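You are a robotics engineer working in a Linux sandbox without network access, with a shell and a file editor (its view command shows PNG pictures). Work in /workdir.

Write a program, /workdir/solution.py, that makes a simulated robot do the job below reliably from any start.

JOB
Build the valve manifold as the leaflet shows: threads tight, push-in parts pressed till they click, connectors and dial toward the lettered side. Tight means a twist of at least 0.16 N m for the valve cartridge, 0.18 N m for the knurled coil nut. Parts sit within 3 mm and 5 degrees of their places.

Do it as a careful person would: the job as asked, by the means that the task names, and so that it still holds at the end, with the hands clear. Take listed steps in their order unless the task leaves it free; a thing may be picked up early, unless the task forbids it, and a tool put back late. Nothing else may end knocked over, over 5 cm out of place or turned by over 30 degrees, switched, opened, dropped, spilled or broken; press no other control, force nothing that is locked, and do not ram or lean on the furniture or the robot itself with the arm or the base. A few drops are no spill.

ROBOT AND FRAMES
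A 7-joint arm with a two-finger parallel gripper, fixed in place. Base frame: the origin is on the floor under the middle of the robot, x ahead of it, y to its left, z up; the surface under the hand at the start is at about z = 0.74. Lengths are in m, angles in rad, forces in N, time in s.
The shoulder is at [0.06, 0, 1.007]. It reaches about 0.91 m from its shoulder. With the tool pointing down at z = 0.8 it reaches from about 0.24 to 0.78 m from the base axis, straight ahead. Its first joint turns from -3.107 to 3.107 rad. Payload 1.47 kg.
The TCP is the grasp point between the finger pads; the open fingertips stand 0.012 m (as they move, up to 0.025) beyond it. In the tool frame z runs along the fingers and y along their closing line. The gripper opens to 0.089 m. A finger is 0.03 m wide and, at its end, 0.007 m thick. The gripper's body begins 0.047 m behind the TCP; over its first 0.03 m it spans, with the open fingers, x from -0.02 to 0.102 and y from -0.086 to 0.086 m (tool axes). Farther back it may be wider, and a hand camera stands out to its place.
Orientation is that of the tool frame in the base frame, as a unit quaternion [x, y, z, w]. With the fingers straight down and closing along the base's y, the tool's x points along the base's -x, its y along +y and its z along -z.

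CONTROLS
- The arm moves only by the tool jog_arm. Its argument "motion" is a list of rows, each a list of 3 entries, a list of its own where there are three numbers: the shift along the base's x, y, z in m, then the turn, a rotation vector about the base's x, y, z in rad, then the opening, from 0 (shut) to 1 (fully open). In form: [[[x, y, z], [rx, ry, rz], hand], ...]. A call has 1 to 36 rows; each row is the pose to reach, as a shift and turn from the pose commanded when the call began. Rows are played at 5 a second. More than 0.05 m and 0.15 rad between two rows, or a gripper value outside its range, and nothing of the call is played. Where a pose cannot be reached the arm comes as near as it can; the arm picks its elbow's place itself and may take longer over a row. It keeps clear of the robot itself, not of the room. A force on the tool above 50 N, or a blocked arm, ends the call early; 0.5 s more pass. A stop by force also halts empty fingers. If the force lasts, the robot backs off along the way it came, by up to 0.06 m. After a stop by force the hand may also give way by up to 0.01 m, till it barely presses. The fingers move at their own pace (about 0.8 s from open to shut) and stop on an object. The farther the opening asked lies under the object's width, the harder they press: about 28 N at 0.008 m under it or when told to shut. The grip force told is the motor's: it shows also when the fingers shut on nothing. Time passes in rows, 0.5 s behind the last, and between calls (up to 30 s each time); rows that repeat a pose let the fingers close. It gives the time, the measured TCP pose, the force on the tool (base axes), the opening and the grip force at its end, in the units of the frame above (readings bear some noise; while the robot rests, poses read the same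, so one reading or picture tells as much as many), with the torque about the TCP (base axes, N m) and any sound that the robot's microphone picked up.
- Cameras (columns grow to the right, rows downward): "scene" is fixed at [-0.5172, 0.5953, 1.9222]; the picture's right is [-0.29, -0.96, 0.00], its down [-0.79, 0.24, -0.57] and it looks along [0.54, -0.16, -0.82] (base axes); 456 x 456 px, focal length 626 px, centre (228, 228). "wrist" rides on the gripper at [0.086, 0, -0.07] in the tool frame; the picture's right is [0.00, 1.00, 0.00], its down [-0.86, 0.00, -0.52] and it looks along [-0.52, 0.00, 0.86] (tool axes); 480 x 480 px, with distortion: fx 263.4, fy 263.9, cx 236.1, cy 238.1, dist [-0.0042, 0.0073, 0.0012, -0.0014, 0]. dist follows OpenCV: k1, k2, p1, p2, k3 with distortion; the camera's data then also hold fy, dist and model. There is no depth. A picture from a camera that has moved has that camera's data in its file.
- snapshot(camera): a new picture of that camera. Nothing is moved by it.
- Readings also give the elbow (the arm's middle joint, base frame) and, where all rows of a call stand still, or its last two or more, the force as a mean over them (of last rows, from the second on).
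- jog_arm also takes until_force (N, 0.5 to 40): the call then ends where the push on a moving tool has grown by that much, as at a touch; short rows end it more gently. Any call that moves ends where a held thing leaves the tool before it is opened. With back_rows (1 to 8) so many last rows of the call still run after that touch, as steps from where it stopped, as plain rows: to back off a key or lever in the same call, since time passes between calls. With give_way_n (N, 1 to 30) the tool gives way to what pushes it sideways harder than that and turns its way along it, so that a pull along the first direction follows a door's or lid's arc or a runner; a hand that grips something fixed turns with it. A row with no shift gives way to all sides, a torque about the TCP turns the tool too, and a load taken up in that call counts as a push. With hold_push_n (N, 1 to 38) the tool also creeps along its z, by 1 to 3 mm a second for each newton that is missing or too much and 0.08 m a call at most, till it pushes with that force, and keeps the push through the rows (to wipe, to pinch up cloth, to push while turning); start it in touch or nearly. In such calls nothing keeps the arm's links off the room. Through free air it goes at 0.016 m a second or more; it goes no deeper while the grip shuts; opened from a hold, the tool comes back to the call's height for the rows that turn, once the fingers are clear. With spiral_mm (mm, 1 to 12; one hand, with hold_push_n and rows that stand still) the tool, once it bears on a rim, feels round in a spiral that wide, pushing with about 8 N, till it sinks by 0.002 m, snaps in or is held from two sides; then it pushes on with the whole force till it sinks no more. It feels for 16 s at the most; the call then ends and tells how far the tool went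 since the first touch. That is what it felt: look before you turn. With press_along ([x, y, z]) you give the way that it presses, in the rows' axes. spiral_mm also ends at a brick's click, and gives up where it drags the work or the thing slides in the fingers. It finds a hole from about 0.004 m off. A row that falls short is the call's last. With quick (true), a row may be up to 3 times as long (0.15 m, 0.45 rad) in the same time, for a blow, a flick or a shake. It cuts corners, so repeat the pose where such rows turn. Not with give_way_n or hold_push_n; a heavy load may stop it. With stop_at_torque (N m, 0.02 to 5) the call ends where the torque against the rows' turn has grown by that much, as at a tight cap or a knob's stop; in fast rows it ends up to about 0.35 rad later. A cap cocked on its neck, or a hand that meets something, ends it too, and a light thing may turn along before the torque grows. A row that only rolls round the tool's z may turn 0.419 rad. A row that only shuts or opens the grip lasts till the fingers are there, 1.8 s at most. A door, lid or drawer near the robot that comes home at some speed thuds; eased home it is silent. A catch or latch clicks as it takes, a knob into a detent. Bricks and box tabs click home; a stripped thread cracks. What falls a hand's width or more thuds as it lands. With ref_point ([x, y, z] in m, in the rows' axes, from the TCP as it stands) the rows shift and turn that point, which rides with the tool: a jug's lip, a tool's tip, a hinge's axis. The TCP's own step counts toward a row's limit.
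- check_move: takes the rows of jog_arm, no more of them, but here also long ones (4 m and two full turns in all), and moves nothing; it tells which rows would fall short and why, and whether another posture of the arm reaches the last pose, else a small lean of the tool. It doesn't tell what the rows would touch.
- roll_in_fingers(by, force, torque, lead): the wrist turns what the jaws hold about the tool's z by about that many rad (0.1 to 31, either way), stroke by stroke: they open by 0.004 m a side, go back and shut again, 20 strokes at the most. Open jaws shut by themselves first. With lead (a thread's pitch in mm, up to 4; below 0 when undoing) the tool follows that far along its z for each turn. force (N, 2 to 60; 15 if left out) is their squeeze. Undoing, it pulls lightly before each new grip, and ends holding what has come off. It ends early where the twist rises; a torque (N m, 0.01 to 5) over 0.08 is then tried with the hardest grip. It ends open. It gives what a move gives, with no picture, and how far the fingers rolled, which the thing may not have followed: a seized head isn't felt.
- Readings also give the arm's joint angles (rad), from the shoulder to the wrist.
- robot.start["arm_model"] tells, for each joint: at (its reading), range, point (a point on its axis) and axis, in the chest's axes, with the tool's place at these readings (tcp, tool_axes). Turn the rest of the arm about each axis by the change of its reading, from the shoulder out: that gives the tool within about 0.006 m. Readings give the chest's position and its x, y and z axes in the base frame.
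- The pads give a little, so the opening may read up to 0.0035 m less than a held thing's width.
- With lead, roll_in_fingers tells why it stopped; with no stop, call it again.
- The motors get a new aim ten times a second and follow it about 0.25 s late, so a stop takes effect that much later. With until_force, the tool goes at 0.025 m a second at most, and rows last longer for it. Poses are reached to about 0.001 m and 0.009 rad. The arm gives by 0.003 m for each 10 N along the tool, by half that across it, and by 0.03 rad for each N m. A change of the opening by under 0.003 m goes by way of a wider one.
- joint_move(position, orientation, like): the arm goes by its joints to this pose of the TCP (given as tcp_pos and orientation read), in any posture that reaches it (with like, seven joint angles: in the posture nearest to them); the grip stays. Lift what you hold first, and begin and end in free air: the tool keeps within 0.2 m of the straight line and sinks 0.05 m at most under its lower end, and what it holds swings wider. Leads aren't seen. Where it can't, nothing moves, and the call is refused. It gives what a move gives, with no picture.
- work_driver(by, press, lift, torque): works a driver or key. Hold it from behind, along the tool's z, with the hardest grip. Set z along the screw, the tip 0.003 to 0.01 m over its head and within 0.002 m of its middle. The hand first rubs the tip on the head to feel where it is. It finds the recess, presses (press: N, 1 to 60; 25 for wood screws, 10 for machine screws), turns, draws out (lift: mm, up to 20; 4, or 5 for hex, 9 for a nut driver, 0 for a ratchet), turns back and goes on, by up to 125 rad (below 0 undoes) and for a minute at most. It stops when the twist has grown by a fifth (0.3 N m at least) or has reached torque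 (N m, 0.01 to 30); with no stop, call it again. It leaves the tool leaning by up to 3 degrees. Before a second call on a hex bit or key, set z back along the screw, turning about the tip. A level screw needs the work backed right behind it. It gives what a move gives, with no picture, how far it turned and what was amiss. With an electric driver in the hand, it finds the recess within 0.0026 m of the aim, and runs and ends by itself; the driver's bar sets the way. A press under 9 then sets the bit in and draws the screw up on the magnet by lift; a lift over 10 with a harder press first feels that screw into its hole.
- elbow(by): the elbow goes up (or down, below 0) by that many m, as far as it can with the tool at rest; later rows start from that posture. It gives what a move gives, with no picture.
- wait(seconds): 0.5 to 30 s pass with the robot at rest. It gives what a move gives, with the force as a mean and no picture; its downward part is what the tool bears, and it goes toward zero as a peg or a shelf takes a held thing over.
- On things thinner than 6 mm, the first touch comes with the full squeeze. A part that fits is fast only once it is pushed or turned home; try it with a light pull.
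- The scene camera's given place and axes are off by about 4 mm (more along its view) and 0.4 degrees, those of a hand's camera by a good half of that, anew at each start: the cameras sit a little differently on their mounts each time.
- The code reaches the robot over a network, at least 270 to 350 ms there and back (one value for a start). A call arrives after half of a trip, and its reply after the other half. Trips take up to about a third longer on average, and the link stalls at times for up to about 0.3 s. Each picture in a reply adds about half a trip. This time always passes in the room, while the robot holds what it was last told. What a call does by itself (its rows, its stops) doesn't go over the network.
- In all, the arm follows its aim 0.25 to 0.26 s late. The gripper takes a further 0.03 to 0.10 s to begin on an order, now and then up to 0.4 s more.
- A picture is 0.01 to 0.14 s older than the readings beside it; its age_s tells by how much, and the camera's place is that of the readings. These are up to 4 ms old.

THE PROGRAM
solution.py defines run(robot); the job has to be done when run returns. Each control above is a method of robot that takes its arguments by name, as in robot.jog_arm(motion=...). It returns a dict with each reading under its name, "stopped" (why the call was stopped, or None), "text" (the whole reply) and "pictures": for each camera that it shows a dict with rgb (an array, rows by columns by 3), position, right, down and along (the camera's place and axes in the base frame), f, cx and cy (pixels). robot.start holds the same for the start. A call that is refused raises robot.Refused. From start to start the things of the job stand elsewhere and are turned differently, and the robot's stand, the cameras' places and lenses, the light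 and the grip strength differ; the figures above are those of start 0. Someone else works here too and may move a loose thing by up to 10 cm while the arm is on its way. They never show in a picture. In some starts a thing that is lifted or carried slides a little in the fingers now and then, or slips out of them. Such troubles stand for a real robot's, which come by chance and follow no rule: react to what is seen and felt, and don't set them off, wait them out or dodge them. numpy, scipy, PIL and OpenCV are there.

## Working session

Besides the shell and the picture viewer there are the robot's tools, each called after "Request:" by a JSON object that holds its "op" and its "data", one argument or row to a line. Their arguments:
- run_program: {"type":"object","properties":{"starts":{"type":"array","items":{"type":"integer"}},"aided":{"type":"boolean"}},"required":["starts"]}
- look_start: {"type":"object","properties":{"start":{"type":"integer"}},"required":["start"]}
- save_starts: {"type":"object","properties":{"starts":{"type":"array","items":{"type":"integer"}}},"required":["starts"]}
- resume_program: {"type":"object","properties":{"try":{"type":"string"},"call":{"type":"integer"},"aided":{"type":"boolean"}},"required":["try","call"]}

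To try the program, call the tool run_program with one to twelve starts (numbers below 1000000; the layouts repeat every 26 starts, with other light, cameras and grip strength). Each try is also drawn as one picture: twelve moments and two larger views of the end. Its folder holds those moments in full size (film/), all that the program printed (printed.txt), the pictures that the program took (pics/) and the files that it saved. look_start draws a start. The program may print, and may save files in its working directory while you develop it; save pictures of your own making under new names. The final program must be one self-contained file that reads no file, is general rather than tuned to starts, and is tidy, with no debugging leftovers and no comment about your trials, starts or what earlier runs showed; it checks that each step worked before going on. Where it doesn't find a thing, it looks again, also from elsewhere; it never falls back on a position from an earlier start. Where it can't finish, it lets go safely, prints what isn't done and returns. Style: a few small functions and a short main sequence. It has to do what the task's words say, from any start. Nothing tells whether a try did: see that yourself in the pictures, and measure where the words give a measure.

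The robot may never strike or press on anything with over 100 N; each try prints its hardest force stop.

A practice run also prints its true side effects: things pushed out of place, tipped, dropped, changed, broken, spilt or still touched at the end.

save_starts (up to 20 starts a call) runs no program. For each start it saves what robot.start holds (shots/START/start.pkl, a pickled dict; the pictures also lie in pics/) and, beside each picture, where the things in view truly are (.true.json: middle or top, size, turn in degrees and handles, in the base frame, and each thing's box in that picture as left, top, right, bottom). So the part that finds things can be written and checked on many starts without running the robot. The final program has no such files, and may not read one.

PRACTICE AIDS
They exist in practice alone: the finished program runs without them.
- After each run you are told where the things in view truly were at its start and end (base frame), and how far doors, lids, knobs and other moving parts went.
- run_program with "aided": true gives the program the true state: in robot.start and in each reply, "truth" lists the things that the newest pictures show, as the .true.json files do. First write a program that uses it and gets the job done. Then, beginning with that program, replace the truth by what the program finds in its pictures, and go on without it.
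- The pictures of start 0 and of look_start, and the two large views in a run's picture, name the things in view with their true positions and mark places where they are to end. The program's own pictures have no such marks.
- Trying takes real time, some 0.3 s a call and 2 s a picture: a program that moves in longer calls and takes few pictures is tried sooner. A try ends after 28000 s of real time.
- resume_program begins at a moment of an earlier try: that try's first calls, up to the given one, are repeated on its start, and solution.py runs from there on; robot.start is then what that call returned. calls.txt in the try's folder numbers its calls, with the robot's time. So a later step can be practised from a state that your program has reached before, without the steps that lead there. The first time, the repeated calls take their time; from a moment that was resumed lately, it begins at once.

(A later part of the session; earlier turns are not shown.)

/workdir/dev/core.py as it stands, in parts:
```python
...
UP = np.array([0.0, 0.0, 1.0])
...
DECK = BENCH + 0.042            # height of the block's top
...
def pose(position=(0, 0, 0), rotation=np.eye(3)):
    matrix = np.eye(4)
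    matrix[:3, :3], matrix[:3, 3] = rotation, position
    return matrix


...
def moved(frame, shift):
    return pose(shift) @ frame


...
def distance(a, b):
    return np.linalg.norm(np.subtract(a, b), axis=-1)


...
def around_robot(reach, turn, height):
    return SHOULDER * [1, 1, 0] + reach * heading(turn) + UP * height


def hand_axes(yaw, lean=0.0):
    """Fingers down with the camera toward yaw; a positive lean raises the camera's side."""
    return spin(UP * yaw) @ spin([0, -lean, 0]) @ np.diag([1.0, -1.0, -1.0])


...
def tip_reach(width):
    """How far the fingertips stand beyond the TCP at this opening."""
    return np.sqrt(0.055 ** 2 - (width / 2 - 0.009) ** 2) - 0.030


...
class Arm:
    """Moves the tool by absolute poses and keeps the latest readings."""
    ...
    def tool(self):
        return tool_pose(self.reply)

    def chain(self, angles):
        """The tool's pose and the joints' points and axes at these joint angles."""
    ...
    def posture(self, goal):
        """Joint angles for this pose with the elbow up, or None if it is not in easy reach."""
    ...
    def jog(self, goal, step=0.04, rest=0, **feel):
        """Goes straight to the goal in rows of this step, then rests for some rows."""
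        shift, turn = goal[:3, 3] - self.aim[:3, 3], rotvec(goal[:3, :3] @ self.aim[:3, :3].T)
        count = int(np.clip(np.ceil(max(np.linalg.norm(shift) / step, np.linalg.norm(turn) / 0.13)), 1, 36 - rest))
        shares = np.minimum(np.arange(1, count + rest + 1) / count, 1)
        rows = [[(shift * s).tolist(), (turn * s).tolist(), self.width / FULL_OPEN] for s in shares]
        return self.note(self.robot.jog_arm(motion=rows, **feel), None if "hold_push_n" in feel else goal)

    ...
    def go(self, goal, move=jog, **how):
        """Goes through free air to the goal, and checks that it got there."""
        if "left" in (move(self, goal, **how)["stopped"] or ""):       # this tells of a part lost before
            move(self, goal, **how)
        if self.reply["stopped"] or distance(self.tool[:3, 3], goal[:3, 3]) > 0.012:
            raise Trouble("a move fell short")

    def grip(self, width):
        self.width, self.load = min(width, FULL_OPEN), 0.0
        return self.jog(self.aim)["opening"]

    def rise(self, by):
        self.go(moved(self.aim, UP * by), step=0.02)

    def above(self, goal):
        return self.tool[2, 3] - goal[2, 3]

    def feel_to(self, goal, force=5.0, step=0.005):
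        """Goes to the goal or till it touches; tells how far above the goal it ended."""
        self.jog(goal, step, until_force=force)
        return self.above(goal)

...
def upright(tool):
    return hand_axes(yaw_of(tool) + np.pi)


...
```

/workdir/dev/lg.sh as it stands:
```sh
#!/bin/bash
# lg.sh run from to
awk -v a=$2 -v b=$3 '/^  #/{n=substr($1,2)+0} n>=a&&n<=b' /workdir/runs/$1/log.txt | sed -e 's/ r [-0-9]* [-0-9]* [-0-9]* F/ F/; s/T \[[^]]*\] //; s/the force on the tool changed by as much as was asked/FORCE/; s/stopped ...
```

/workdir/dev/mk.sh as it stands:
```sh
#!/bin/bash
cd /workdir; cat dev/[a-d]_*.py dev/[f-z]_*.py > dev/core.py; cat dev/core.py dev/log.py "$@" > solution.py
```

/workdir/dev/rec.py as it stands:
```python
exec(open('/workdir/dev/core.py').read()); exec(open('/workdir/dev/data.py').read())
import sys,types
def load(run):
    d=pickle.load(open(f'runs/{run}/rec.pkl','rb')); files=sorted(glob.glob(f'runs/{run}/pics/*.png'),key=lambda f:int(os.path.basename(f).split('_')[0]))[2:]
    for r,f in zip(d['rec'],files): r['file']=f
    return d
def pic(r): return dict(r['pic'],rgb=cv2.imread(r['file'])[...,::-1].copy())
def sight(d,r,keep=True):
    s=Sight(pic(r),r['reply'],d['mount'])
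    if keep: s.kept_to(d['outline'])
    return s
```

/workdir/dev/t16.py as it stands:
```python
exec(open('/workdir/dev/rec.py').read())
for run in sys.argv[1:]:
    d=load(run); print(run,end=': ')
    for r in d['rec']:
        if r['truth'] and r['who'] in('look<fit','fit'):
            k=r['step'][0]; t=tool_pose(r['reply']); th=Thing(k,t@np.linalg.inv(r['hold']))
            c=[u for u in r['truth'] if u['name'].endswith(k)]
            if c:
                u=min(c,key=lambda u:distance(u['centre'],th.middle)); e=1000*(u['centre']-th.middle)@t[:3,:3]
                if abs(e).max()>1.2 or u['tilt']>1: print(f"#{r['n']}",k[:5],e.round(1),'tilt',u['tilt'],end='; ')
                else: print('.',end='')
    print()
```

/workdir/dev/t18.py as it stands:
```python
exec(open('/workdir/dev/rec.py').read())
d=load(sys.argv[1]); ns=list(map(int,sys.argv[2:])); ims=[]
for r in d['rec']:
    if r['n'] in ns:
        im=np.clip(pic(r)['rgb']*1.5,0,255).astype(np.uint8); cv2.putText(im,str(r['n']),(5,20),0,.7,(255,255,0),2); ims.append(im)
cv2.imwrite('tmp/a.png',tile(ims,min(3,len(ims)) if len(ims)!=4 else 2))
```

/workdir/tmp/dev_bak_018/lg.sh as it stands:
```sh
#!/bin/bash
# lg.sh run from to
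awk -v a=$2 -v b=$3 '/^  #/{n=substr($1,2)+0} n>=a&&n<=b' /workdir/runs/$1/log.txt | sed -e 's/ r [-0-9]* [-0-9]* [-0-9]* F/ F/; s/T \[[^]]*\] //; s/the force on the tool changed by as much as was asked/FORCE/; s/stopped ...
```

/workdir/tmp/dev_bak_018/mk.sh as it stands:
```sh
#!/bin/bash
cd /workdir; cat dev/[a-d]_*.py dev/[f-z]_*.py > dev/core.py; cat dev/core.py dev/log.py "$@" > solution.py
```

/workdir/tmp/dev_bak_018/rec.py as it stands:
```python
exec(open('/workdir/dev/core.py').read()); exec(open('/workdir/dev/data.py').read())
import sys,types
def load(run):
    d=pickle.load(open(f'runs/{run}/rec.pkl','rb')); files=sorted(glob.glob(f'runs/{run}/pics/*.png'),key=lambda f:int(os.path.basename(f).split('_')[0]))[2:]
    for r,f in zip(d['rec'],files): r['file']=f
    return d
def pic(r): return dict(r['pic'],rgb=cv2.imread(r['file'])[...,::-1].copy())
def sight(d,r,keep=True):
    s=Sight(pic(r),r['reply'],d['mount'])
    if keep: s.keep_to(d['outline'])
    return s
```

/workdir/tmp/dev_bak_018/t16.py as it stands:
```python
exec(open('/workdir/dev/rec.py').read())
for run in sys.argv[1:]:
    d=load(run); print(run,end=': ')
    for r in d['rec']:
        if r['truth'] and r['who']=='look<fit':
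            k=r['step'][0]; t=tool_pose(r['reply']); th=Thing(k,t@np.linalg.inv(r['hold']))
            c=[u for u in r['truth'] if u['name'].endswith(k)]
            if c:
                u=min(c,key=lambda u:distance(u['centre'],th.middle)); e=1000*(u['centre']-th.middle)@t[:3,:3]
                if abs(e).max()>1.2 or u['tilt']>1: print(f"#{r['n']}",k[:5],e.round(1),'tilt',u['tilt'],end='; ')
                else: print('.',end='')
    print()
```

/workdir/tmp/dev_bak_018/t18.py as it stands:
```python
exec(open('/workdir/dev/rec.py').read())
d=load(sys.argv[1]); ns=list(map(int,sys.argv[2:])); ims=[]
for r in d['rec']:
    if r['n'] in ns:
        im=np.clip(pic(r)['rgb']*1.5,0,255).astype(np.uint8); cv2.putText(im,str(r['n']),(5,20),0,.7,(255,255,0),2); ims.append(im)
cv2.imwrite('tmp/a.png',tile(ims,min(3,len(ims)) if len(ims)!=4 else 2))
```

```bash
cd /workdir; dev/lg.sh 020_start109 296 315 250; echo; dev/lg.sh 020_start120 408 427 250; echo; dev/lg.sh 020_start105 788 811 250; python dev/t16.py 020_start109 020_start110 020_start112 020_start120 020_start105 020_start128
```

```text
  #296  684.2 feel_to<pick<fetch [0.4334, 0.511, 0.7784] e 0.1 -0.1 0.9 F [0.3, 0.3, -0.2] w 0.036 0.1  
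  #297  685.6 grip<pick<fetch [0.4333, 0.5111, 0.7787] e 0.0 -0.0 1.2 F [0.13, -0.23, 0.21] w 0.0208 25.8  
  #298  687.2 feel_to<pick<fetch [0.4329, 0.5116, 0.7925] e -0.4 0.5 0.0 F [0.1, 0.2, -0.3] w 0.0208 26.9  
  #299  688.9 travel [0.4326, 0.511, 0.9277] e -0.7 -0.1 -2.3 F [0.6, -0.6, -2.6] w 0.0208 25.9  
  #300  690.1 travel [0.4133, 0.486, 0.9291] e -0.6 1.5 -0.9 F [0.5, 0.4, -0.8] w 0.0208 25.1  
  #301  692.0 bend<go<swing<travel [0.5366, 0.0794, 0.9323] e -0.0 -0.9 0.3 F [0.6, 0.2, -0.5] w 0.0208 25.8  
  #302 picture look<look_over<look_at_block<follow_block
BLOCK moved -0.3 0.2 0.02 block(0.5848 0.0807 0.761 yaw -90 tilt 0) 
  #303  694.2 travel [0.5514, -0.0112, 0.9306] e 0.5 0.2 0.6 F [-0.9, 0.2, -0.2] w 0.0208 25.9  
  #304  695.7 travel [0.551, -0.0109, 0.8588] e 0.1 0.5 -1.9 F [0.2, -1.0, -1.1] w 0.0208 26.3  
  #305 picture fit
  #306  698.6 feel_to<feel_in<fit [0.5511, -0.0109, 0.824] e 0.2 0.5 -0.7 F [-0.5, -0.2, -0.6] w 0.0208 26.0  
  #307  700.3 feel_to<feel_in<fit [0.5512, -0.0118, 0.8164] e 0.4 0.1 5.5 F [1.0, 0.1, -4.6] w 0.0208 25.7 row 3: FORCE 
  #308  702.7 feel_to<sink<feel_in [0.5539, -0.0117, 0.8132] e 2.7 0.1 12.3 F [-5.4, 0.8, 14.6] w 0.0208 26.0  
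  #309  703.9 feel_to<sink<feel_in [0.5549, -0.0115, 0.8119] e 1.0 0.2 11.0 F [-7.5, 1.0, 16.9] w 0.0208 26.2  
  #310  706.0 grip<press_home<fit [0.5549, -0.0115, 0.8119] e 1.0 0.2 11.0 F [-0.27, 0.18, 0.16] w 0.0359 0.2  
  #311  707.2 go<rise<standing_proud [0.5529, -0.0122, 0.841] e -1.0 -0.5 0.5 F [-0.1, 0.0, -0.6] w 0.0359 0.0  
  #312  708.6 grip<standing_proud<press_home [0.5534, -0.0122, 0.8418] e -0.5 -0.5 1.3 F [-0.01, -0.38, -0.16] w 0.0 21.4  
  #313  712.1 feel_to<standing_proud<press_home [0.5534, -0.0113, 0.8268] e 2.5 0.1 22.3 F [-0.9, -0.3, 0.6] w 0.0 20.0 row 13: FORCE 
  #314  713.3 go<rise<standing_proud [0.5534, -0.0123, 0.8466] e 0.0 -1.0 -0.2 F [0.6, 0.3, 0.7] w 0.0 21.8  
PROUD 6.3
TROUBLE the bung does not click home
  #315  715.7 go<rise<withdraw [0.5522, -0.0107, 0.9992] e -1.2 0.6 -0.8 F [0.1, 0.9, -0.5] w 0.0 20.4  

  #408 picture look<look_closely<pick<fetch
  #409  984.4 feel_to<pick<fetch [0.2257, 0.5571, 0.7776] e -0.1 0.3 0.1 F [-0.1, 0.2, 0.0] w 0.036 0.0  
  #410  985.8 grip<pick<fetch [0.226, 0.5571, 0.7769] e 0.2 0.3 -0.6 F [0.06, -0.27, -0.11] w 0.0206 21.7  
  #411  987.5 feel_to<pick<fetch [0.226, 0.5566, 0.7925] e 0.2 -0.2 0.0 F [0.5, 0.3, -0.9] w 0.0206 22.5  
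  #412  989.2 travel [0.2256, 0.555, 0.9307] e -0.2 -1.8 0.7 F [-0.2, 0.0, 0.3] w 0.0206 22.1  
  #413  990.8 bend<go<swing<travel [0.466, 0.4358, 0.932] e 1.2 -0.4 0.0 F [-0.1, -0.2, -0.6] w 0.0206 21.9  
  #414 picture look<look_over<look_at_block<follow_block
BLOCK moved -0.6 -0.1 -0.06 block(0.4983 0.4705 0.761 yaw -45 tilt 0) 
  #415  992.9 travel [0.506, 0.4138, 0.929] e -1.0 -0.4 -1.0 F [0.4, -0.4, -0.5] w 0.0206 21.7  
  #416  994.3 travel [0.5064, 0.4152, 0.8587] e -0.6 1.0 -0.2 F [0.4, 0.5, -1.5] w 0.0206 22.2  
  #417 picture fit
  #418  997.3 feel_to<feel_in<fit [0.5069, 0.4145, 0.823] e -0.1 0.3 0.1 F [0.5, 0.3, 0.7] w 0.0206 22.1  
  #419  999.0 feel_to<feel_in<fit [0.5075, 0.414, 0.8145] e 0.4 0.1 5.4 F [-0.2, 1.8, -3.8] w 0.0206 22.1 row 3: FORCE 
  #420 1001.4 feel_to<sink<feel_in [0.5086, 0.4152, 0.8121] e 1.1 1.2 13.0 F [-3.3, -3.9, 14.3] w 0.0206 21.9  
  #421 1002.4 feel_to<sink<feel_in [0.5093, 0.4161, 0.8104] e 0.7 0.9 11.3 F [-4.6, -4.7, 14.2] w 0.0206 21.5  
  #422 1004.1 grip<press_home<fit [0.5094, 0.4161, 0.8103] e 0.8 0.9 11.2 F [-0.15, -0.14, 0.04] w 0.0355 0.1  
  #423 1005.5 go<rise<standing_proud [0.5087, 0.4155, 0.8425] e 0.1 0.3 2.0 F [-1.0, 0.2, -1.7] w 0.0355 0.0  
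  #424 1007.0 grip<standing_proud<press_home [0.5089, 0.4155, 0.8426] e 0.3 0.3 2.1 F [0.06, 0.26, -0.08] w 0.0 18.2  
  #425 1010.7 feel_to<standing_proud<press_home [0.507, 0.4151, 0.8255] e 0.3 1.2 21.0 F [-1.6, -1.9, 3.1] w 0.0 17.9 row 13: FORCE 
  #426 1011.9 go<rise<standing_proud [0.5078, 0.4156, 0.8448] e 0.8 0.5 -0.7 F [-0.1, -0.2, 0.1] w 0.0 18.2  
PROUD 5.0
TROUBLE the bung does not click home
  #427 1014.4 go<rise<withdraw [0.5054, 0.4151, 0.999] e -1.6 0.0 -1.0 F [-0.5, 0.2, -0.7] w 0.0 18.1  

  #788 1818.4 travel [0.5396, 0.1201, 0.9294] e -0.4 0.1 -0.6 F [0.1, -0.2, -0.3] w 0.0578 0.2  
  #789 1820.1 bend<go<swing<travel [0.5402, 0.1195, 0.9299] e 0.2 0.3 -0.1 F [-0.2, -0.3, -0.7] w 0.0578 0.1  
  #790 1821.5 travel [0.5397, 0.1201, 0.8574] e -0.3 0.9 -0.2 F [0.0, 0.0, 1.2] w 0.0578 0.0  
  #791 picture look<look_closely<pick<fetch
  #792 1825.7 feel_to<pick<fetch [0.5403, 0.1185, 0.7975] e 0.4 -0.5 -0.1 F [0.2, 0.0, 0.4] w 0.0578 0.1  
  #793 1827.6 grip<pick<fetch [0.5404, 0.1185, 0.798] e 0.5 -0.5 0.4 F [0.04, 0.1, 0.18] w 0.0421 28.1  
  #794 1829.2 feel_to<pick<fetch [0.5401, 0.1193, 0.8132] e 0.2 0.3 0.6 F [-0.4, 0.2, -0.2] w 0.0421 27.4  
  #795 1830.8 travel [0.5392, 0.1198, 0.9318] e -0.7 0.8 1.8 F [-1.0, 0.0, -0.7] w 0.0421 27.6  
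  #796 1832.4 bend<go<swing<travel [0.3934, 0.3655, 0.9323] e -0.3 0.2 0.3 F [0.2, 0.0, -1.0] w 0.0418 26.5  
  #797 picture look<look_over<look_at_block<follow_block
BLOCK moved -0.0 0.5 -0.15 block(0.4281 0.3994 0.761 yaw -45 tilt 0) 
  #798 1835.3 travel [0.5041, 0.3651, 0.9326] e 0.9 1.2 2.6 F [0.2, -1.6, 0.2] w 0.0418 26.8  
  #799 1837.4 travel [0.5048, 0.3645, 0.8809] e 1.6 0.6 0.9 F [-0.9, -0.6, -0.2] w 0.0418 26.7  
  #800 picture fit
  #801 1840.3 feel_to<feel_in<fit [0.503, 0.3641, 0.8442] e -0.2 0.2 0.2 F [-1.0, 0.4, -0.7] w 0.0418 26.2  
  #802 1841.7 feel_to<feel_in<fit [0.5029, 0.3636, 0.8399] e -0.5 -0.2 11.9 F [0.8, -0.2, 0.5] w 0.0418 26.4 row 3: FORCE 
  #803 1844.6 feel_to<sink<feel_in [0.5087, 0.365, 0.838] e 5.8 1.4 20.0 F [-0.4, -0.6, 0.8] w 0.0411 25.7 row 10: FORCE 
  #804 1847.4 feel_to<sink<feel_in [0.5155, 0.3682, 0.8341] e 6.8 3.2 16.1 F [2.6, 0.5, 19.1] w 0.0411 26.0  
  #805 1849.0 feel_to<sink<feel_in [0.5184, 0.3675, 0.8265] e 2.9 -0.7 8.5 F [-1.0, -3.6, 12.2] w 0.0411 25.6  
  #806 1850.9 grip<press_home<fit [0.5185, 0.3675, 0.8265] e 3.0 -0.7 8.5 F [-0.16, -0.04, 0.28] w 0.0581 0.0  
  #807 1852.5 go<rise<standing_proud [0.5149, 0.3692, 0.8795] e -0.6 1.0 -0.8 F [0.4, 0.1, 0.5] w 0.0581 0.1  
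  #808 1854.1 grip<standing_proud<press_home [0.5151, 0.3693, 0.8797] e -0.4 1.1 -0.6 F [0.07, -0.16, 0.26] w 0.0002 15.5  
  #809 1857.5 feel_to<standing_proud<press_home [0.5113, 0.3689, 0.8655] e 8.4 5.2 21.2 F [3.2, 0.8, 24.2] w 0.0002 22.2  
  #810 1858.7 go<rise<standing_proud [0.5037, 0.3651, 0.8663] e 0.8 1.4 2.0 F [0.3, 0.0, 3.8] w 0.0002 14.9  
PROUD 5.2
TROUBLE the gauge does not click home
  #811 1860.9 go<rise<withdraw [0.5031, 0.3645, 0.9999] e 0.2 0.8 -0.1 F [0.2, 0.9, -0.1] w 0.0002 15.4  
020_start109: ........
020_start110: ........#316 stopp [-87.8  -5.8  82.8] tilt 0; ......#540 conne [-1.4  0.2 -0.5] tilt 0; .
020_start112: ............#468 coil [1.8 1.1 0. ] tilt 0; ....
020_start120: .......
020_start105: .#71 strai [ 0.9 -0.1 -2.3] tilt 0; ...#205 poppe [ 1.4 -0.1  0.1] tilt 0; ...#312 stopp [ 13.4 -44.3  48.8] tilt 0; .#373 coil [ 1.6 -1.   0.1] tilt 0; .....
020_start128: .......#277 bung [1.5 0.3 0.2] tilt 0; #307 stopp [121.1 -96.4  83. ] tilt 0; ........
```

```bash
cd /workdir; for r in 020_start109 020_start110 020_start112 020_start105 020_start128; do echo $r; awk '/^FIT/{k=$2} (k=="bung"||k=="gauge")&&(/feel_in/||/PROUD/)' runs/$r/log.txt | sed -e 's/the force on the tool changed by as much as was asked/FORCE/; s/jog<//; s/feel_to<//; s/<fit//' | cut -c1-230; done
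```

```text
020_start109
  #270  639.2 feel_in [0.5507, 0.035, 0.8245] e -0.3 0.7 -0.1 r -4 -2 3 F [0.1, -0.4, -0.5] T [-0.01, 0.05, 0.02] w 0.0209 25.5  
  #271  640.7 feel_in [0.5508, 0.0343, 0.8163] e -0.5 0.7 5.5 r -4 -2 3 F [2.3, 0.3, -3.2] T [0.01, -0.06, 0.0] w 0.0209 25.7 stopped in row 3: FORCE 
  #272  643.2 sink<feel_in [0.5533, 0.0344, 0.8123] e 2.5 0.1 11.5 r 2 -6 0 F [-5.0, 0.1, 16.0] T [0.04, 0.16, 0.04] w 0.0209 26.2  
PROUD 0.5
  #306  698.6 feel_in [0.5511, -0.0109, 0.824] e 0.2 0.5 -0.7 r -0 2 -2 F [-0.5, -0.2, -0.6] T [0.01, 0.0, -0.02] w 0.0208 26.0  
  #307  700.3 feel_in [0.5512, -0.0118, 0.8164] e 0.4 0.1 5.5 r -0 2 -2 F [1.0, 0.1, -4.6] T [0.02, -0.04, -0.02] w 0.0208 25.7 stopped in row 3: FORCE 
  #308  702.7 sink<feel_in [0.5539, -0.0117, 0.8132] e 2.7 0.1 12.3 r 0 -10 2 F [-5.4, 0.8, 14.6] T [-0.03, 0.11, 0.04] w 0.0208 26.0  
  #309  703.9 sink<feel_in [0.5549, -0.0115, 0.8119] e 1.0 0.2 11.0 r 0 -6 0 F [-7.5, 1.0, 16.9] T [0.0, 0.17, 0.04] w 0.0208 26.2  
PROUD 6.3
020_start110
  #254  604.8 feel_in [0.3658, 0.3431, 0.8237] e -0.1 -0.2 -0.6 r -3 -3 -3 F [-0.8, 0.1, 0.0] T [0.0, -0.03, 0.0] w 0.0206 26.5  
  #255  606.2 feel_in [0.3652, 0.3431, 0.8199] e -0.7 -0.4 9.4 r -2 -5 -3 F [0.8, -0.4, -0.9] T [0.0, 0.01, 0.0] w 0.0206 27.0 stopped in row 3: FORCE 
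  #256  609.0 sink<feel_in [0.3661, 0.3437, 0.8103] e 0.9 0.6 9.8 r 3 -3 -2 F [-2.5, -5.1, 17.5] T [-0.09, 0.02, 0.01] w 0.0206 27.2  {'heard': 'snap'}
  #286  658.6 feel_in [0.398, 0.3118, 0.8241] e -0.1 0.9 -0.2 r -2 4 2 F [-0.8, 0.2, -0.9] T [-0.01, 0.0, 0.0] w 0.0203 26.4  
  #287  660.2 feel_in [0.3984, 0.3103, 0.8161] e 0.2 0.3 5.6 r -1 2 2 F [1.3, 1.6, -6.3] T [0.03, -0.06, 0.01] w 0.0203 26.8 stopped in row 3: FORCE 
  #288  662.6 sink<feel_in [0.3996, 0.3118, 0.8128] e 1.2 1.5 12.3 r 7 -6 -0 F [-4.6, -4.6, 16.8] T [-0.1, 0.12, 0.01] w 0.0203 27.3  
  #289  663.6 sink<feel_in [0.4003, 0.3123, 0.8112] e 0.7 0.5 10.7 r 5 -2 -0 F [-6.0, -4.4, 17.8] T [-0.13, 0.13, 0.0] w 0.0203 27.0  
PROUD 0.3
  #608 1465.8 feel_in [0.4321, 0.3666, 0.844] e -0.6 1.6 1.0 r 0 0 1 F [-0.3, -0.4, -0.9] T [-0.02, -0.02, -0.01] w 0.0414 26.6  
  #609 1467.4 feel_in [0.4326, 0.3641, 0.8286] e -0.8 0.8 1.6 r 3 3 -1 F [-1.2, 1.5, 0.0] T [0.05, 0.09, 0.04] w 0.0414 26.1  
  #610 1469.4 sink<feel_in [0.4322, 0.3644, 0.8271] e -0.4 0.3 10.1 r 2 1 -1 F [-6.4, -4.2, 14.7] T [-0.12, 0.21, -0.03] w 0.0414 27.1  {'heard': 'snap'}
020_start112
  #285  676.3 feel_in [0.4024, 0.309, 0.8227] e -0.1 -0.3 -0.9 r 2 1 2 F [-0.7, -0.3, -0.7] T [0.0, 0.01, 0.0] w 0.0208 28.0  
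  #286  677.8 feel_in [0.403, 0.3093, 0.8155] e 0.5 -0.4 5.7 r 2 1 2 F [1.9, 0.5, -3.6] T [0.02, -0.05, -0.04] w 0.0208 28.0 stopped in row 3: FORCE 
  #287  680.2 sink<feel_in [0.4037, 0.3104, 0.8092] e 0.7 1.1 9.4 r 2 -4 -2 F [-3.6, -5.0, 16.3] T [-0.19, 0.11, 0.05] w 0.0208 28.0  {'heard': 'snap'}
  #317  724.4 feel_in [0.4332, 0.2753, 0.8228] e -0.2 0.5 -0.8 r 0 0 4 F [-0.6, -0.4, 0.3] T [0.01, 0.01, 0.02] w 0.0206 28.3  
  #318  725.9 feel_in [0.4335, 0.2746, 0.8152] e -0.1 0.4 5.4 r 1 -2 4 F [1.9, 0.2, -3.5] T [0.04, -0.06, 0.01] w 0.0206 28.2 stopped in row 3: FORCE 
  #319  728.3 sink<feel_in [0.4355, 0.276, 0.8114] e 2.0 1.4 11.6 r 5 -5 0 F [-5.5, -2.3, 15.4] T [-0.1, 0.1, 0.01] w 0.0206 27.5  
PROUD 0.3
  #657 1541.4 feel_in [0.4663, 0.3282, 0.8425] e -0.1 -0.5 -1.4 r -2 -1 1 F [0.7, -0.2, -0.2] T [0.04, -0.01, -0.04] w 0.0421 27.8  
  #658 1543.4 feel_in [0.4663, 0.329, 0.8292] e -0.2 -0.2 1.3 r 0 0 1 F [-2.0, -1.3, 0.9] T [-0.03, 0.05, 0.0] w 0.0421 27.7 stopped in row 4: FORCE 
  #659 1545.8 sink<feel_in [0.4669, 0.3286, 0.8275] e 0.6 -0.4 9.6 r 2 1 -6 F [-0.7, -0.5, 0.8] T [0.01, -0.03, 0.0] w 0.0414 26.9 stopped in row 6: FORCE {'heard': 'snap'}
020_start105
  #233  583.5 feel_in [0.4363, 0.3429, 0.8241] e 0.6 0.2 0.4 r 1 3 -2 F [-0.4, 0.6, -0.5] T [0.04, 0.01, 0.0] w 0.0206 27.6  
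  #234  585.0 feel_in [0.4364, 0.3428, 0.8159] e 1.3 0.4 6.0 r 2 1 -2 F [2.2, 1.5, -4.1] T [0.04, -0.05, 0.05] w 0.0206 27.8 stopped in row 3: FORCE 
  #235  587.7 sink<feel_in [0.4365, 0.3433, 0.8099] e 0.1 0.5 10.0 r 2 -4 -0 F [-4.4, -5.2, 14.5] T [-0.14, 0.06, 0.02] w 0.0204 27.9  {'heard': 'snap'}
  #259  632.4 feel_in [0.4693, 0.3116, 0.8245] e 0.7 1.3 0.2 r 0 0 -4 F [-0.2, -0.2, -0.2] T [-0.02, -0.01, 0.0] w 0.0207 28.4  
  #260  633.9 feel_in [0.469, 0.3104, 0.8154] e 1.1 1.4 4.9 r 1 -2 -2 F [2.2, 0.5, -3.3] T [0.07, -0.06, -0.01] w 0.0207 28.0 stopped in row 3: FORCE 
  #261  636.9 sink<feel_in [0.4698, 0.3111, 0.8131] e 0.8 0.7 12.6 r 6 -9 0 F [2.0, 1.4, -0.8] T [0.05, -0.07, 0.05] w 0.0207 28.0 stopped in row 8: FORCE 
  #262  639.1 sink<feel_in [0.4699, 0.3112, 0.8129] e 0.1 0.1 12.4 r -3 3 -0 F [-3.3, -2.5, 17.1] T [-0.08, 0.1, -0.01] w 0.0207 28.0  
  #263  647.2 feel_in [0.4692, 0.3107, 0.8098] e 0.0 0.0 0.0 r 0 0 0 F [1.02, 2.28, 7.48] T [0.0, 0.0, -0.04] w 0.0207 28.5 stopped in row 4: it sank and bears again, or is held from two sides {'the tool went since the first touch
  #801 1840.3 feel_in [0.503, 0.3641, 0.8442] e -0.2 0.2 0.2 r 1 3 -2 F [-1.0, 0.4, -0.7] T [-0.02, -0.01, 0.02] w 0.0418 26.2  
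  #802 1841.7 feel_in [0.5029, 0.3636, 0.8399] e -0.5 -0.2 11.9 r 0 0 -2 F [0.8, -0.2, 0.5] T [0.0, -0.04, -0.01] w 0.0418 26.4 stopped in row 3: FORCE 
  #803 1844.6 sink<feel_in [0.5087, 0.365, 0.838] e 5.8 1.4 20.0 r 8 -10 2 F [-0.4, -0.6, 0.8] T [-0.02, 0.02, 0.03] w 0.0411 25.7 stopped in row 10: FORCE 
  #804 1847.4 sink<feel_in [0.5155, 0.3682, 0.8341] e 6.8 3.2 16.1 r 14 -18 -4 F [2.6, 0.5, 19.1] T [0.03, 0.07, 0.0] w 0.0411 26.0  
  #805 1849.0 sink<feel_in [0.5184, 0.3675, 0.8265] e 2.9 -0.7 8.5 r -1 -7 -3 F [-1.0, -3.6, 12.2] T [-0.2, 0.14, 0.04] w 0.0411 25.6  
PROUD 5.2
020_start128
  #248  598.2 feel_in [0.3667, 0.342, 0.826] e 1.1 -0.1 1.4 r 2 1 3 F [0.2, -0.3, -0.6] T [0.02, 0.0, -0.03] w 0.0208 23.6  
  #249  599.7 feel_in [0.3653, 0.3428, 0.816] e 0.8 0.6 5.2 r 4 2 3 F [0.0, 2.5, -4.5] T [0.08, -0.06, -0.05] w 0.0208 24.3 stopped in row 3: FORCE 
  #250  602.1 sink<feel_in [0.3673, 0.3446, 0.8124] e 2.0 1.8 11.6 r 3 -7 -4 F [-4.3, -2.2, 16.2] T [-0.04, 0.13, -0.02] w 0.0208 24.4  
PROUD 4.5
  #278  654.8 feel_in [0.3971, 0.3097, 0.8234] e -1.2 -0.2 -0.2 r 0 0 1 F [0.1, 0.0, 0.5] T [-0.01, 0.0, 0.01] w 0.0208 23.7  
  #279  656.3 feel_in [0.3979, 0.3102, 0.8175] e -1.5 0.1 7.7 r 0 0 1 F [-0.4, 1.2, -1.3] T [0.02, 0.0, 0.01] w 0.0208 24.3 stopped in row 3: FORCE 
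  #280  658.9 sink<feel_in [0.3999, 0.3122, 0.8096] e 2.0 2.0 9.8 r 4 -5 -2 F [-4.4, -3.5, 17.4] T [-0.1, 0.12, -0.04] w 0.0208 24.0  
PROUD 4.3
  #715 1662.7 feel_in [0.4317, 0.3626, 0.844] e -0.1 -0.3 -0.1 r -2 -1 2 F [-0.4, 0.1, -1.0] T [0.0, -0.01, 0.03] w 0.042 23.6  
  #716 1664.4 feel_in [0.4319, 0.3636, 0.8292] e -0.1 0.3 1.1 r -2 -1 2 F [0.3, 0.3, 2.6] T [0.02, 0.01, -0.02] w 0.042 23.7  
  #717 1666.4 sink<feel_in [0.4318, 0.3636, 0.8278] e -0.1 0.0 9.7 r 2 -4 2 F [-6.4, -6.2, 17.8] T [-0.06, 0.1, 0.08] w 0.0415 24.3  {'heard': 'snap'}
```

```bash
cd /workdir; for r in 020_start110 020_start112 020_start105 020_start128; do echo $r; awk '/^FIT/{k=$2} (k=="stopper"||k=="connector")&&(/sink/||/PROUD/)' runs/$r/log.txt | sed -e 's/the force on the tool changed by as much as was asked/FORCE/; s/jog<//; s/feel_to<//; s/<fit//' | cut -c1-200; done; python dev/t18.py 020_start105 800 791 797
```

```text
020_start110
  #543 1353.1 sink<feel_in [0.298, 0.4512, 0.8471] e -0.1 0.2 9.3 r -3 1 0 F [-3.2, -7.7, 14.5] T [-0.25, 0.13, -0.02] w 0.0262 27.2  {'heard': 'snap'}
  #578 1412.0 sink<feel_in [0.3518, 0.3964, 0.8469] e -0.1 0.0 9.6 r 0 0 0 F [-1.0, -4.1, 0.7] T [-0.11, 0.02, -0.01] w 0.0257 27.1 stopped in row 9: FORCE {'heard': 'snap'}
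020_start112
  #349  785.6 sink<feel_in [0.3036, 0.4055, 0.8091] e 0.4 -0.5 7.2 r -4 2 -3 F [0.3, -2.8, 1.8] T [-0.01, 0.05, 0.01] w 0.0187 27.9 stopped in row 4: FORCE {'heard': 'snap'}
  #379  832.9 sink<feel_in [0.3363, 0.3734, 0.8092] e 0.2 -0.3 7.5 r 1 -2 0 F [-2.7, -5.8, 12.8] T [-0.13, 0.11, 0.01] w 0.019 27.9  {'heard': 'snap'}
  #411  883.9 sink<feel_in [0.3685, 0.3401, 0.8095] e 0.1 0.6 7.6 r 3 -1 1 F [-0.6, 0.5, 1.2] T [0.07, -0.04, -0.02] w 0.0188 28.0 stopped in row 4: FORCE {'heard': 'snap'}
  #597 1439.1 sink<feel_in [0.3328, 0.4147, 0.8464] e 0.0 -0.1 9.6 r -3 1 -0 F [-4.2, -4.7, 17.5] T [-0.22, 0.13, 0.01] w 0.026 28.2  {'heard': 'snap'}
  #633 1498.3 sink<feel_in [0.3863, 0.3603, 0.8462] e 0.2 -0.3 9.4 r -1 -3 0 F [-0.2, -0.5, 0.8] T [-0.01, -0.06, 0.0] w 0.0262 27.6 stopped in row 10: FORCE {'heard': 'snap'}
020_start105
  #289  692.8 sink<feel_in [0.3386, 0.4404, 0.8101] e 0.4 0.1 7.8 r 1 -2 -3 F [2.3, 0.8, 0.4] T [0.03, -0.06, 0.02] w 0.0188 28.5 stopped in row 4: FORCE {'heard': 'snap'}
  #608 1497.8 sink<feel_in [0.3678, 0.4498, 0.8465] e -0.1 0.0 9.2 r 0 0 0 F [-5.4, -7.1, 14.4] T [-0.22, 0.11, 0.02] w 0.026 27.9  {'heard': 'snap'}
  #649 1562.2 sink<feel_in [0.4209, 0.3957, 0.8476] e 0.3 0.0 9.6 r -1 2 2 F [-8.1, -7.1, 15.5] T [-0.22, 0.21, 0.03] w 0.0259 27.8  {'heard': 'snap'}
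020_start128
  #391  850.9 sink<feel_in [0.3331, 0.3755, 0.8097] e 0.0 0.4 7.6 r -3 1 -1 F [-0.4, -0.5, 0.0] T [0.03, 0.01, 0.03] w 0.0188 24.0 stopped in row 4: FORCE {'heard': 'snap'}
  #572 1422.4 sink<feel_in [0.2972, 0.4492, 0.8462] e 0.0 0.1 9.6 r -1 -3 0 F [-2.7, -10.3, 16.6] T [-0.25, 0.15, 0.0] w 0.0259 23.6  {'heard': 'snap'}
  #607 1481.5 sink<feel_in [0.3509, 0.3953, 0.8462] e -0.4 0.1 9.3 r -2 -1 -0 F [-4.1, -5.8, 15.1] T [-0.26, 0.15, 0.0] w 0.0257 23.3  {'heard': 'snap'}
```

```bash
cd /workdir; cat > dev/t27.py <<'E'
exec(open('/workdir/dev/rec.py').read())
np.set_printoptions(precision=3,suppress=True,linewidth=200)
d=load('020_start109'); arm=Arm(types.SimpleNamespace(start=dict(d['rec'][3]['reply'],arm_model=d['model'])))
for r in (.38,.44,.5,.56,.62,.68):
    a=arm.posture(pose(around_robot(r,0,.815),hand_axes(0))); tool,p,ax=arm.chain(a); J=np.cross(ax,tool[:3,3]-p).T
    out=[]
    for c in ([1,1,1,1,1,1,1],[1,1,1,1,4,4,4],[1,1,1,2,4,4,4]):
        C=J@np.diag(c)@J.T; K=np.linalg.inv(C); out.append('k %.2f Fr/Fz %.2f czz %.3f'%(C[0,2]/C[2,2],K[0,2]/K[2,2],C[2,2]))
    print(r,out)
E
python dev/t27.py; cat > dev/e8.py <<'E'
def begin(robot,run):
    d=pickle.load(open(f'/workdir/runs/{run}/rec.pkl','rb')); robot.start['arm_model']=d['model']
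    arm=Arm(robot); arm.width=0 if robot.start['gripper_force']>5 else robot.start['opening']
    return arm
def show(arm,tag,kind):
    r=arm.reply; T=arm.robot.snapshot(camera='wrist')['truth']; u=min([u for u in T if u['name'].endswith(kind)],key=lambda u:distance(u['centre'],arm.tool[:3,3]))
    print(tag,r['clock'],r['tcp_pos'],r['ft_force'],r['torque'],(r['stopped'] or '')[:70],r.get('heard'),u['centre'],u['tilt'],{k:v for k,v in r.items() if 'since' in k})
E
cat > dev/e9.py <<'E'
def run(robot):
    arm=begin(robot,'020_start109'); show(arm,'start','bung')
    arm.jog(arm.aim,rest=12,hold_push_n=22,give_way_n=1.5); show(arm,'giveway','bung')
    arm.jog(arm.aim,rest=12,hold_push_n=30,give_way_n=1.5); show(arm,'giveway','bung')
E
dev/mk.sh dev/e8.py dev/e9.py
```

```text
0.38 ['k 0.97 Fr/Fz -0.76 czz 0.261', 'k 1.11 Fr/Fz -0.60 czz 0.278', 'k 1.21 Fr/Fz -0.63 czz 0.390']
0.44 ['k 0.84 Fr/Fz -0.83 czz 0.318', 'k 0.96 Fr/Fz -0.64 czz 0.335', 'k 1.07 Fr/Fz -0.67 czz 0.453']
0.5 ['k 0.72 Fr/Fz -0.91 czz 0.385', 'k 0.83 Fr/Fz -0.69 czz 0.402', 'k 0.94 Fr/Fz -0.72 czz 0.531']
0.56 ['k 0.62 Fr/Fz -1.03 czz 0.462', 'k 0.72 Fr/Fz -0.74 czz 0.479', 'k 0.81 Fr/Fz -0.78 czz 0.621']
0.62 ['k 0.53 Fr/Fz -1.17 czz 0.547', 'k 0.62 Fr/Fz -0.81 czz 0.565', 'k 0.70 Fr/Fz -0.86 czz 0.722']
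0.68 ['k 0.45 Fr/Fz -1.38 czz 0.642', 'k 0.52 Fr/Fz -0.88 czz 0.659', 'k 0.58 Fr/Fz -0.96 czz 0.833']
```

Request:
{"op": "resume_program", "data": {
  "try": "020_start109",
  "call": 307,
  "aided": true
}}

```text
start 109: the program ran to its end; ended at 710 s after 5 calls; force stops 0; side effects: manifold is still touched; bung0 is still touched; picture: runs/021_start109/film.png
truly, at the start (base frame, m): gauze strainer middle [0.726, -0.072, 0.749], turned -15.0 degrees; solenoid coil middle [0.702, 0.005, 0.76], turned 89.0 degrees; gauze strainer middle [0.675, -0.052, 0.749], turned 12.0 degrees; solenoid coil middle [0.66, -0.163, 0.76], turned -105.0 degrees; steel poppet middle [0.474, 0.021, 0.751], turned -26.0 degrees; steel poppet middle [0.418, 0.441, 0.751], turned -26.0 degrees; valve cartridge middle [0.398, 0.304, 0.778], turned 68.0 degrees; knurled coil nut middle [0.425, -0.173, 0.747], turned 77.0 degrees; coil connector middle [0.518, -0.11, 0.757], turned 171.0 degrees; valve cartridge middle [0.743, 0.191, 0.778], turned 34.0 degrees; knurled coil nut middle [0.756, -0.272, 0.747], turned -21.0 degrees; coil connector middle [0.404, -0.312, 0.757], turned 104.0 degrees; brass bung middle [0.434, 0.511, 0.752], turned 22.0 degrees; brass bung middle [0.663, 0.261, 0.752], turned -56.0 degrees; red dust stopper middle [0.477, 0.471, 0.751], turned 29.0 degrees; red dust stopper middle [0.476, 0.271, 0.751], turned -39.0 degrees
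truly, at the end (base frame, m): solenoid coil middle [0.702, 0.005, 0.76], turned 89.0 degrees; solenoid coil middle [0.66, -0.163, 0.76], turned -105.0 degrees; valve cartridge middle [0.612, 0.158, 0.804], turned 46.0 degrees; knurled coil nut middle [0.425, -0.173, 0.747], turned 77.0 degrees; coil connector middle [0.518, -0.11, 0.757], turned 171.0 degrees; valve cartridge middle [0.613, 0.082, 0.804], turned 34.0 degrees; knurled coil nut middle [0.756, -0.272, 0.747], turned -21.0 degrees; coil connector middle [0.404, -0.312, 0.757], turned 104.0 degrees; brass bung middle [0.552, -0.012, 0.787], turned -32.0 degrees; brass bung middle [0.552, 0.034, 0.788], turned -78.0 degrees; red dust stopper middle [0.477, 0.471, 0.751], turned 29.0 degrees; red dust stopper middle [0.476, 0.271, 0.751], turned -39.0 degrees; red dust stopper middle [0.453, 0.073, 0.751], turned 174.0 degrees; small pressure gauge middle [0.431, 0.4, 0.773], turned 159.0 degrees; machined manifold block middle [0.585, 0.08, 0.761], turned -90.0 degrees; leaflet middle [0.884, 0.119, 0.873], turned -92.0 degrees
start 701.9 [0.5513, -0.0119, 0.8161] [1.6, 0.7, -3.4] [-0.02, -0.02, 0.0] stopped in row 3: the force on the tool changed by as much as was aske None [0.551, -0.012, 0.79] 2 {}
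giveway 705.7 [0.5532, -0.0119, 0.8074] [-0.9, -1.6, 21.4] [0.02, 0.16, 0.01]  None [0.552, -0.012, 0.787] 5 {}
giveway 709.8 [0.5534, -0.0119, 0.8073] [-0.1, 0.4, 29.4] [0.06, 0.29, 0.02]  None [0.552, -0.012, 0.787] 6 {}
```

```bash
cd /workdir; cat > dev/e9.py <<'E'
def run(robot):
    arm=begin(robot,'020_start109'); show(arm,'start','bung')
    arm.grip(.036); show(arm,'open','bung')
    for xy in ([.5508,-.0119],[.5513,.0336]):
        top=pose([*xy,DECK+.0142+tip_reach(0)],upright(arm.aim))
        arm.rise(.85-arm.aim[2,3]); arm.grip(0); arm.go(moved(top,UP*.02),rest=1)
        arm.feel_to(top,3,.003); show(arm,'touch %.1f'%(1000*arm.above(top)),'bung')
        for f in (10,15,20,25,30,36):
            arm.jog(arm.aim,rest=6,hold_push_n=f,give_way_n=1.5); show(arm,'push %d %.1f'%(f,1000*arm.above(top)),'bung')
            if arm.reply.get('heard'): break
    arm.rise(.05)
E
dev/mk.sh dev/e8.py dev/e9.py
```

```text
(no output)
```

Request:
{"op": "resume_program", "data": {
  "try": "020_start109",
  "call": 307,
  "aided": true
}}

```text
start 109: the program ran to its end; ended at 729 s after 22 calls; force stops 0; side effects: none; picture: runs/022_start109/film.png
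truly, at the start (base frame, m): gauze strainer middle [0.726, -0.072, 0.749], turned -15.0 degrees; solenoid coil middle [0.702, 0.005, 0.76], turned 89.0 degrees; gauze strainer middle [0.675, -0.052, 0.749], turned 12.0 degrees; solenoid coil middle [0.66, -0.163, 0.76], turned -105.0 degrees; steel poppet middle [0.474, 0.021, 0.751], turned -26.0 degrees; steel poppet middle [0.418, 0.441, 0.751], turned -26.0 degrees; valve cartridge middle [0.398, 0.304, 0.778], turned 68.0 degrees; knurled coil nut middle [0.425, -0.173, 0.747], turned 77.0 degrees; coil connector middle [0.518, -0.11, 0.757], turned 171.0 degrees; valve cartridge middle [0.743, 0.191, 0.778], turned 34.0 degrees; knurled coil nut middle [0.756, -0.272, 0.747], turned -21.0 degrees; coil connector middle [0.404, -0.312, 0.757], turned 104.0 degrees; brass bung middle [0.434, 0.511, 0.752], turned 22.0 degrees; brass bung middle [0.663, 0.261, 0.752], turned -56.0 degrees; red dust stopper middle [0.477, 0.471, 0.751], turned 29.0 degrees; red dust stopper middle [0.476, 0.271, 0.751], turned -39.0 degrees
truly, at the end (base frame, m): solenoid coil middle [0.702, 0.005, 0.76], turned 89.0 degrees; solenoid coil middle [0.66, -0.163, 0.76], turned -105.0 degrees; valve cartridge middle [0.612, 0.158, 0.804], turned 46.0 degrees; knurled coil nut middle [0.425, -0.173, 0.747], turned 77.0 degrees; coil connector middle [0.518, -0.11, 0.757], turned 171.0 degrees; valve cartridge middle [0.613, 0.082, 0.804], turned 34.0 degrees; knurled coil nut middle [0.756, -0.272, 0.747], turned -21.0 degrees; coil connector middle [0.404, -0.312, 0.757], turned 104.0 degrees; brass bung middle [0.551, -0.012, 0.784], turned -28.0 degrees; brass bung middle [0.551, 0.034, 0.784], turned -78.0 degrees;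 red dust stopper middle [0.477, 0.471, 0.751], turned 29.0 degrees; red dust stopper middle [0.476, 0.271, 0.751], turned -39.0 degrees; red dust stopper middle [0.453, 0.073, 0.751], turned 174.0 degrees; small pressure gauge middle [0.431, 0.4, 0.773], turned 159.0 degrees; machined manifold block middle [0.585, 0.08, 0.761], turned -90.0 degrees; leaflet middle [0.884, 0.119, 0.873], turned -92.0 degrees
start 701.9 [0.5513, -0.0119, 0.8161] [1.6, 0.7, -3.4] [-0.02, -0.02, 0.0] stopped in row 3: the force on the tool changed by as much as was aske None [0.551, -0.012, 0.79] 2 {}
open 703.5 [0.5513, -0.012, 0.8172] [-0.1, -0.8, -0.3] [-0.02, 0.0, -0.04]  None [0.551, -0.012, 0.791] 2 {}
touch 6.5 710.0 [0.5509, -0.0108, 0.827] [0.1, -0.1, 0.2] [0.02, -0.02, 0.0] stopped in row 7: the force on the tool changed by as much as was aske None [0.552, -0.012, 0.79] 3 {}
push 10 4.4 712.8 [0.5505, -0.0108, 0.8249] [-2.8, 0.4, 9.7] [-0.02, 0.12, -0.03]  None [0.551, -0.012, 0.788] 1 {}
push 15 0.3 715.5 [0.55, -0.0108, 0.8208] [-3.2, -0.2, 15.1] [-0.02, 0.07, 0.0]  snap [0.551, -0.012, 0.784] 0 {}
touch 4.7 721.2 [0.5483, 0.033, 0.8252] [0.3, 0.9, 0.5] [-0.01, 0.01, 0.01] stopped in row 4: the force on the tool changed by as much as was aske None [0.552, 0.034, 0.788] 5 {}
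push 10 3.5 723.9 [0.547, 0.0328, 0.824] [-2.1, -0.1, 9.9] [0.0, 0.1, -0.02]  None [0.551, 0.034, 0.787] 1 {}
push 15 0.3 726.6 [0.5464, 0.0329, 0.8208] [-0.3, 0.7, 11.5] [0.02, -0.06, 0.01]  snap [0.551, 0.034, 0.784] 0 {}
```

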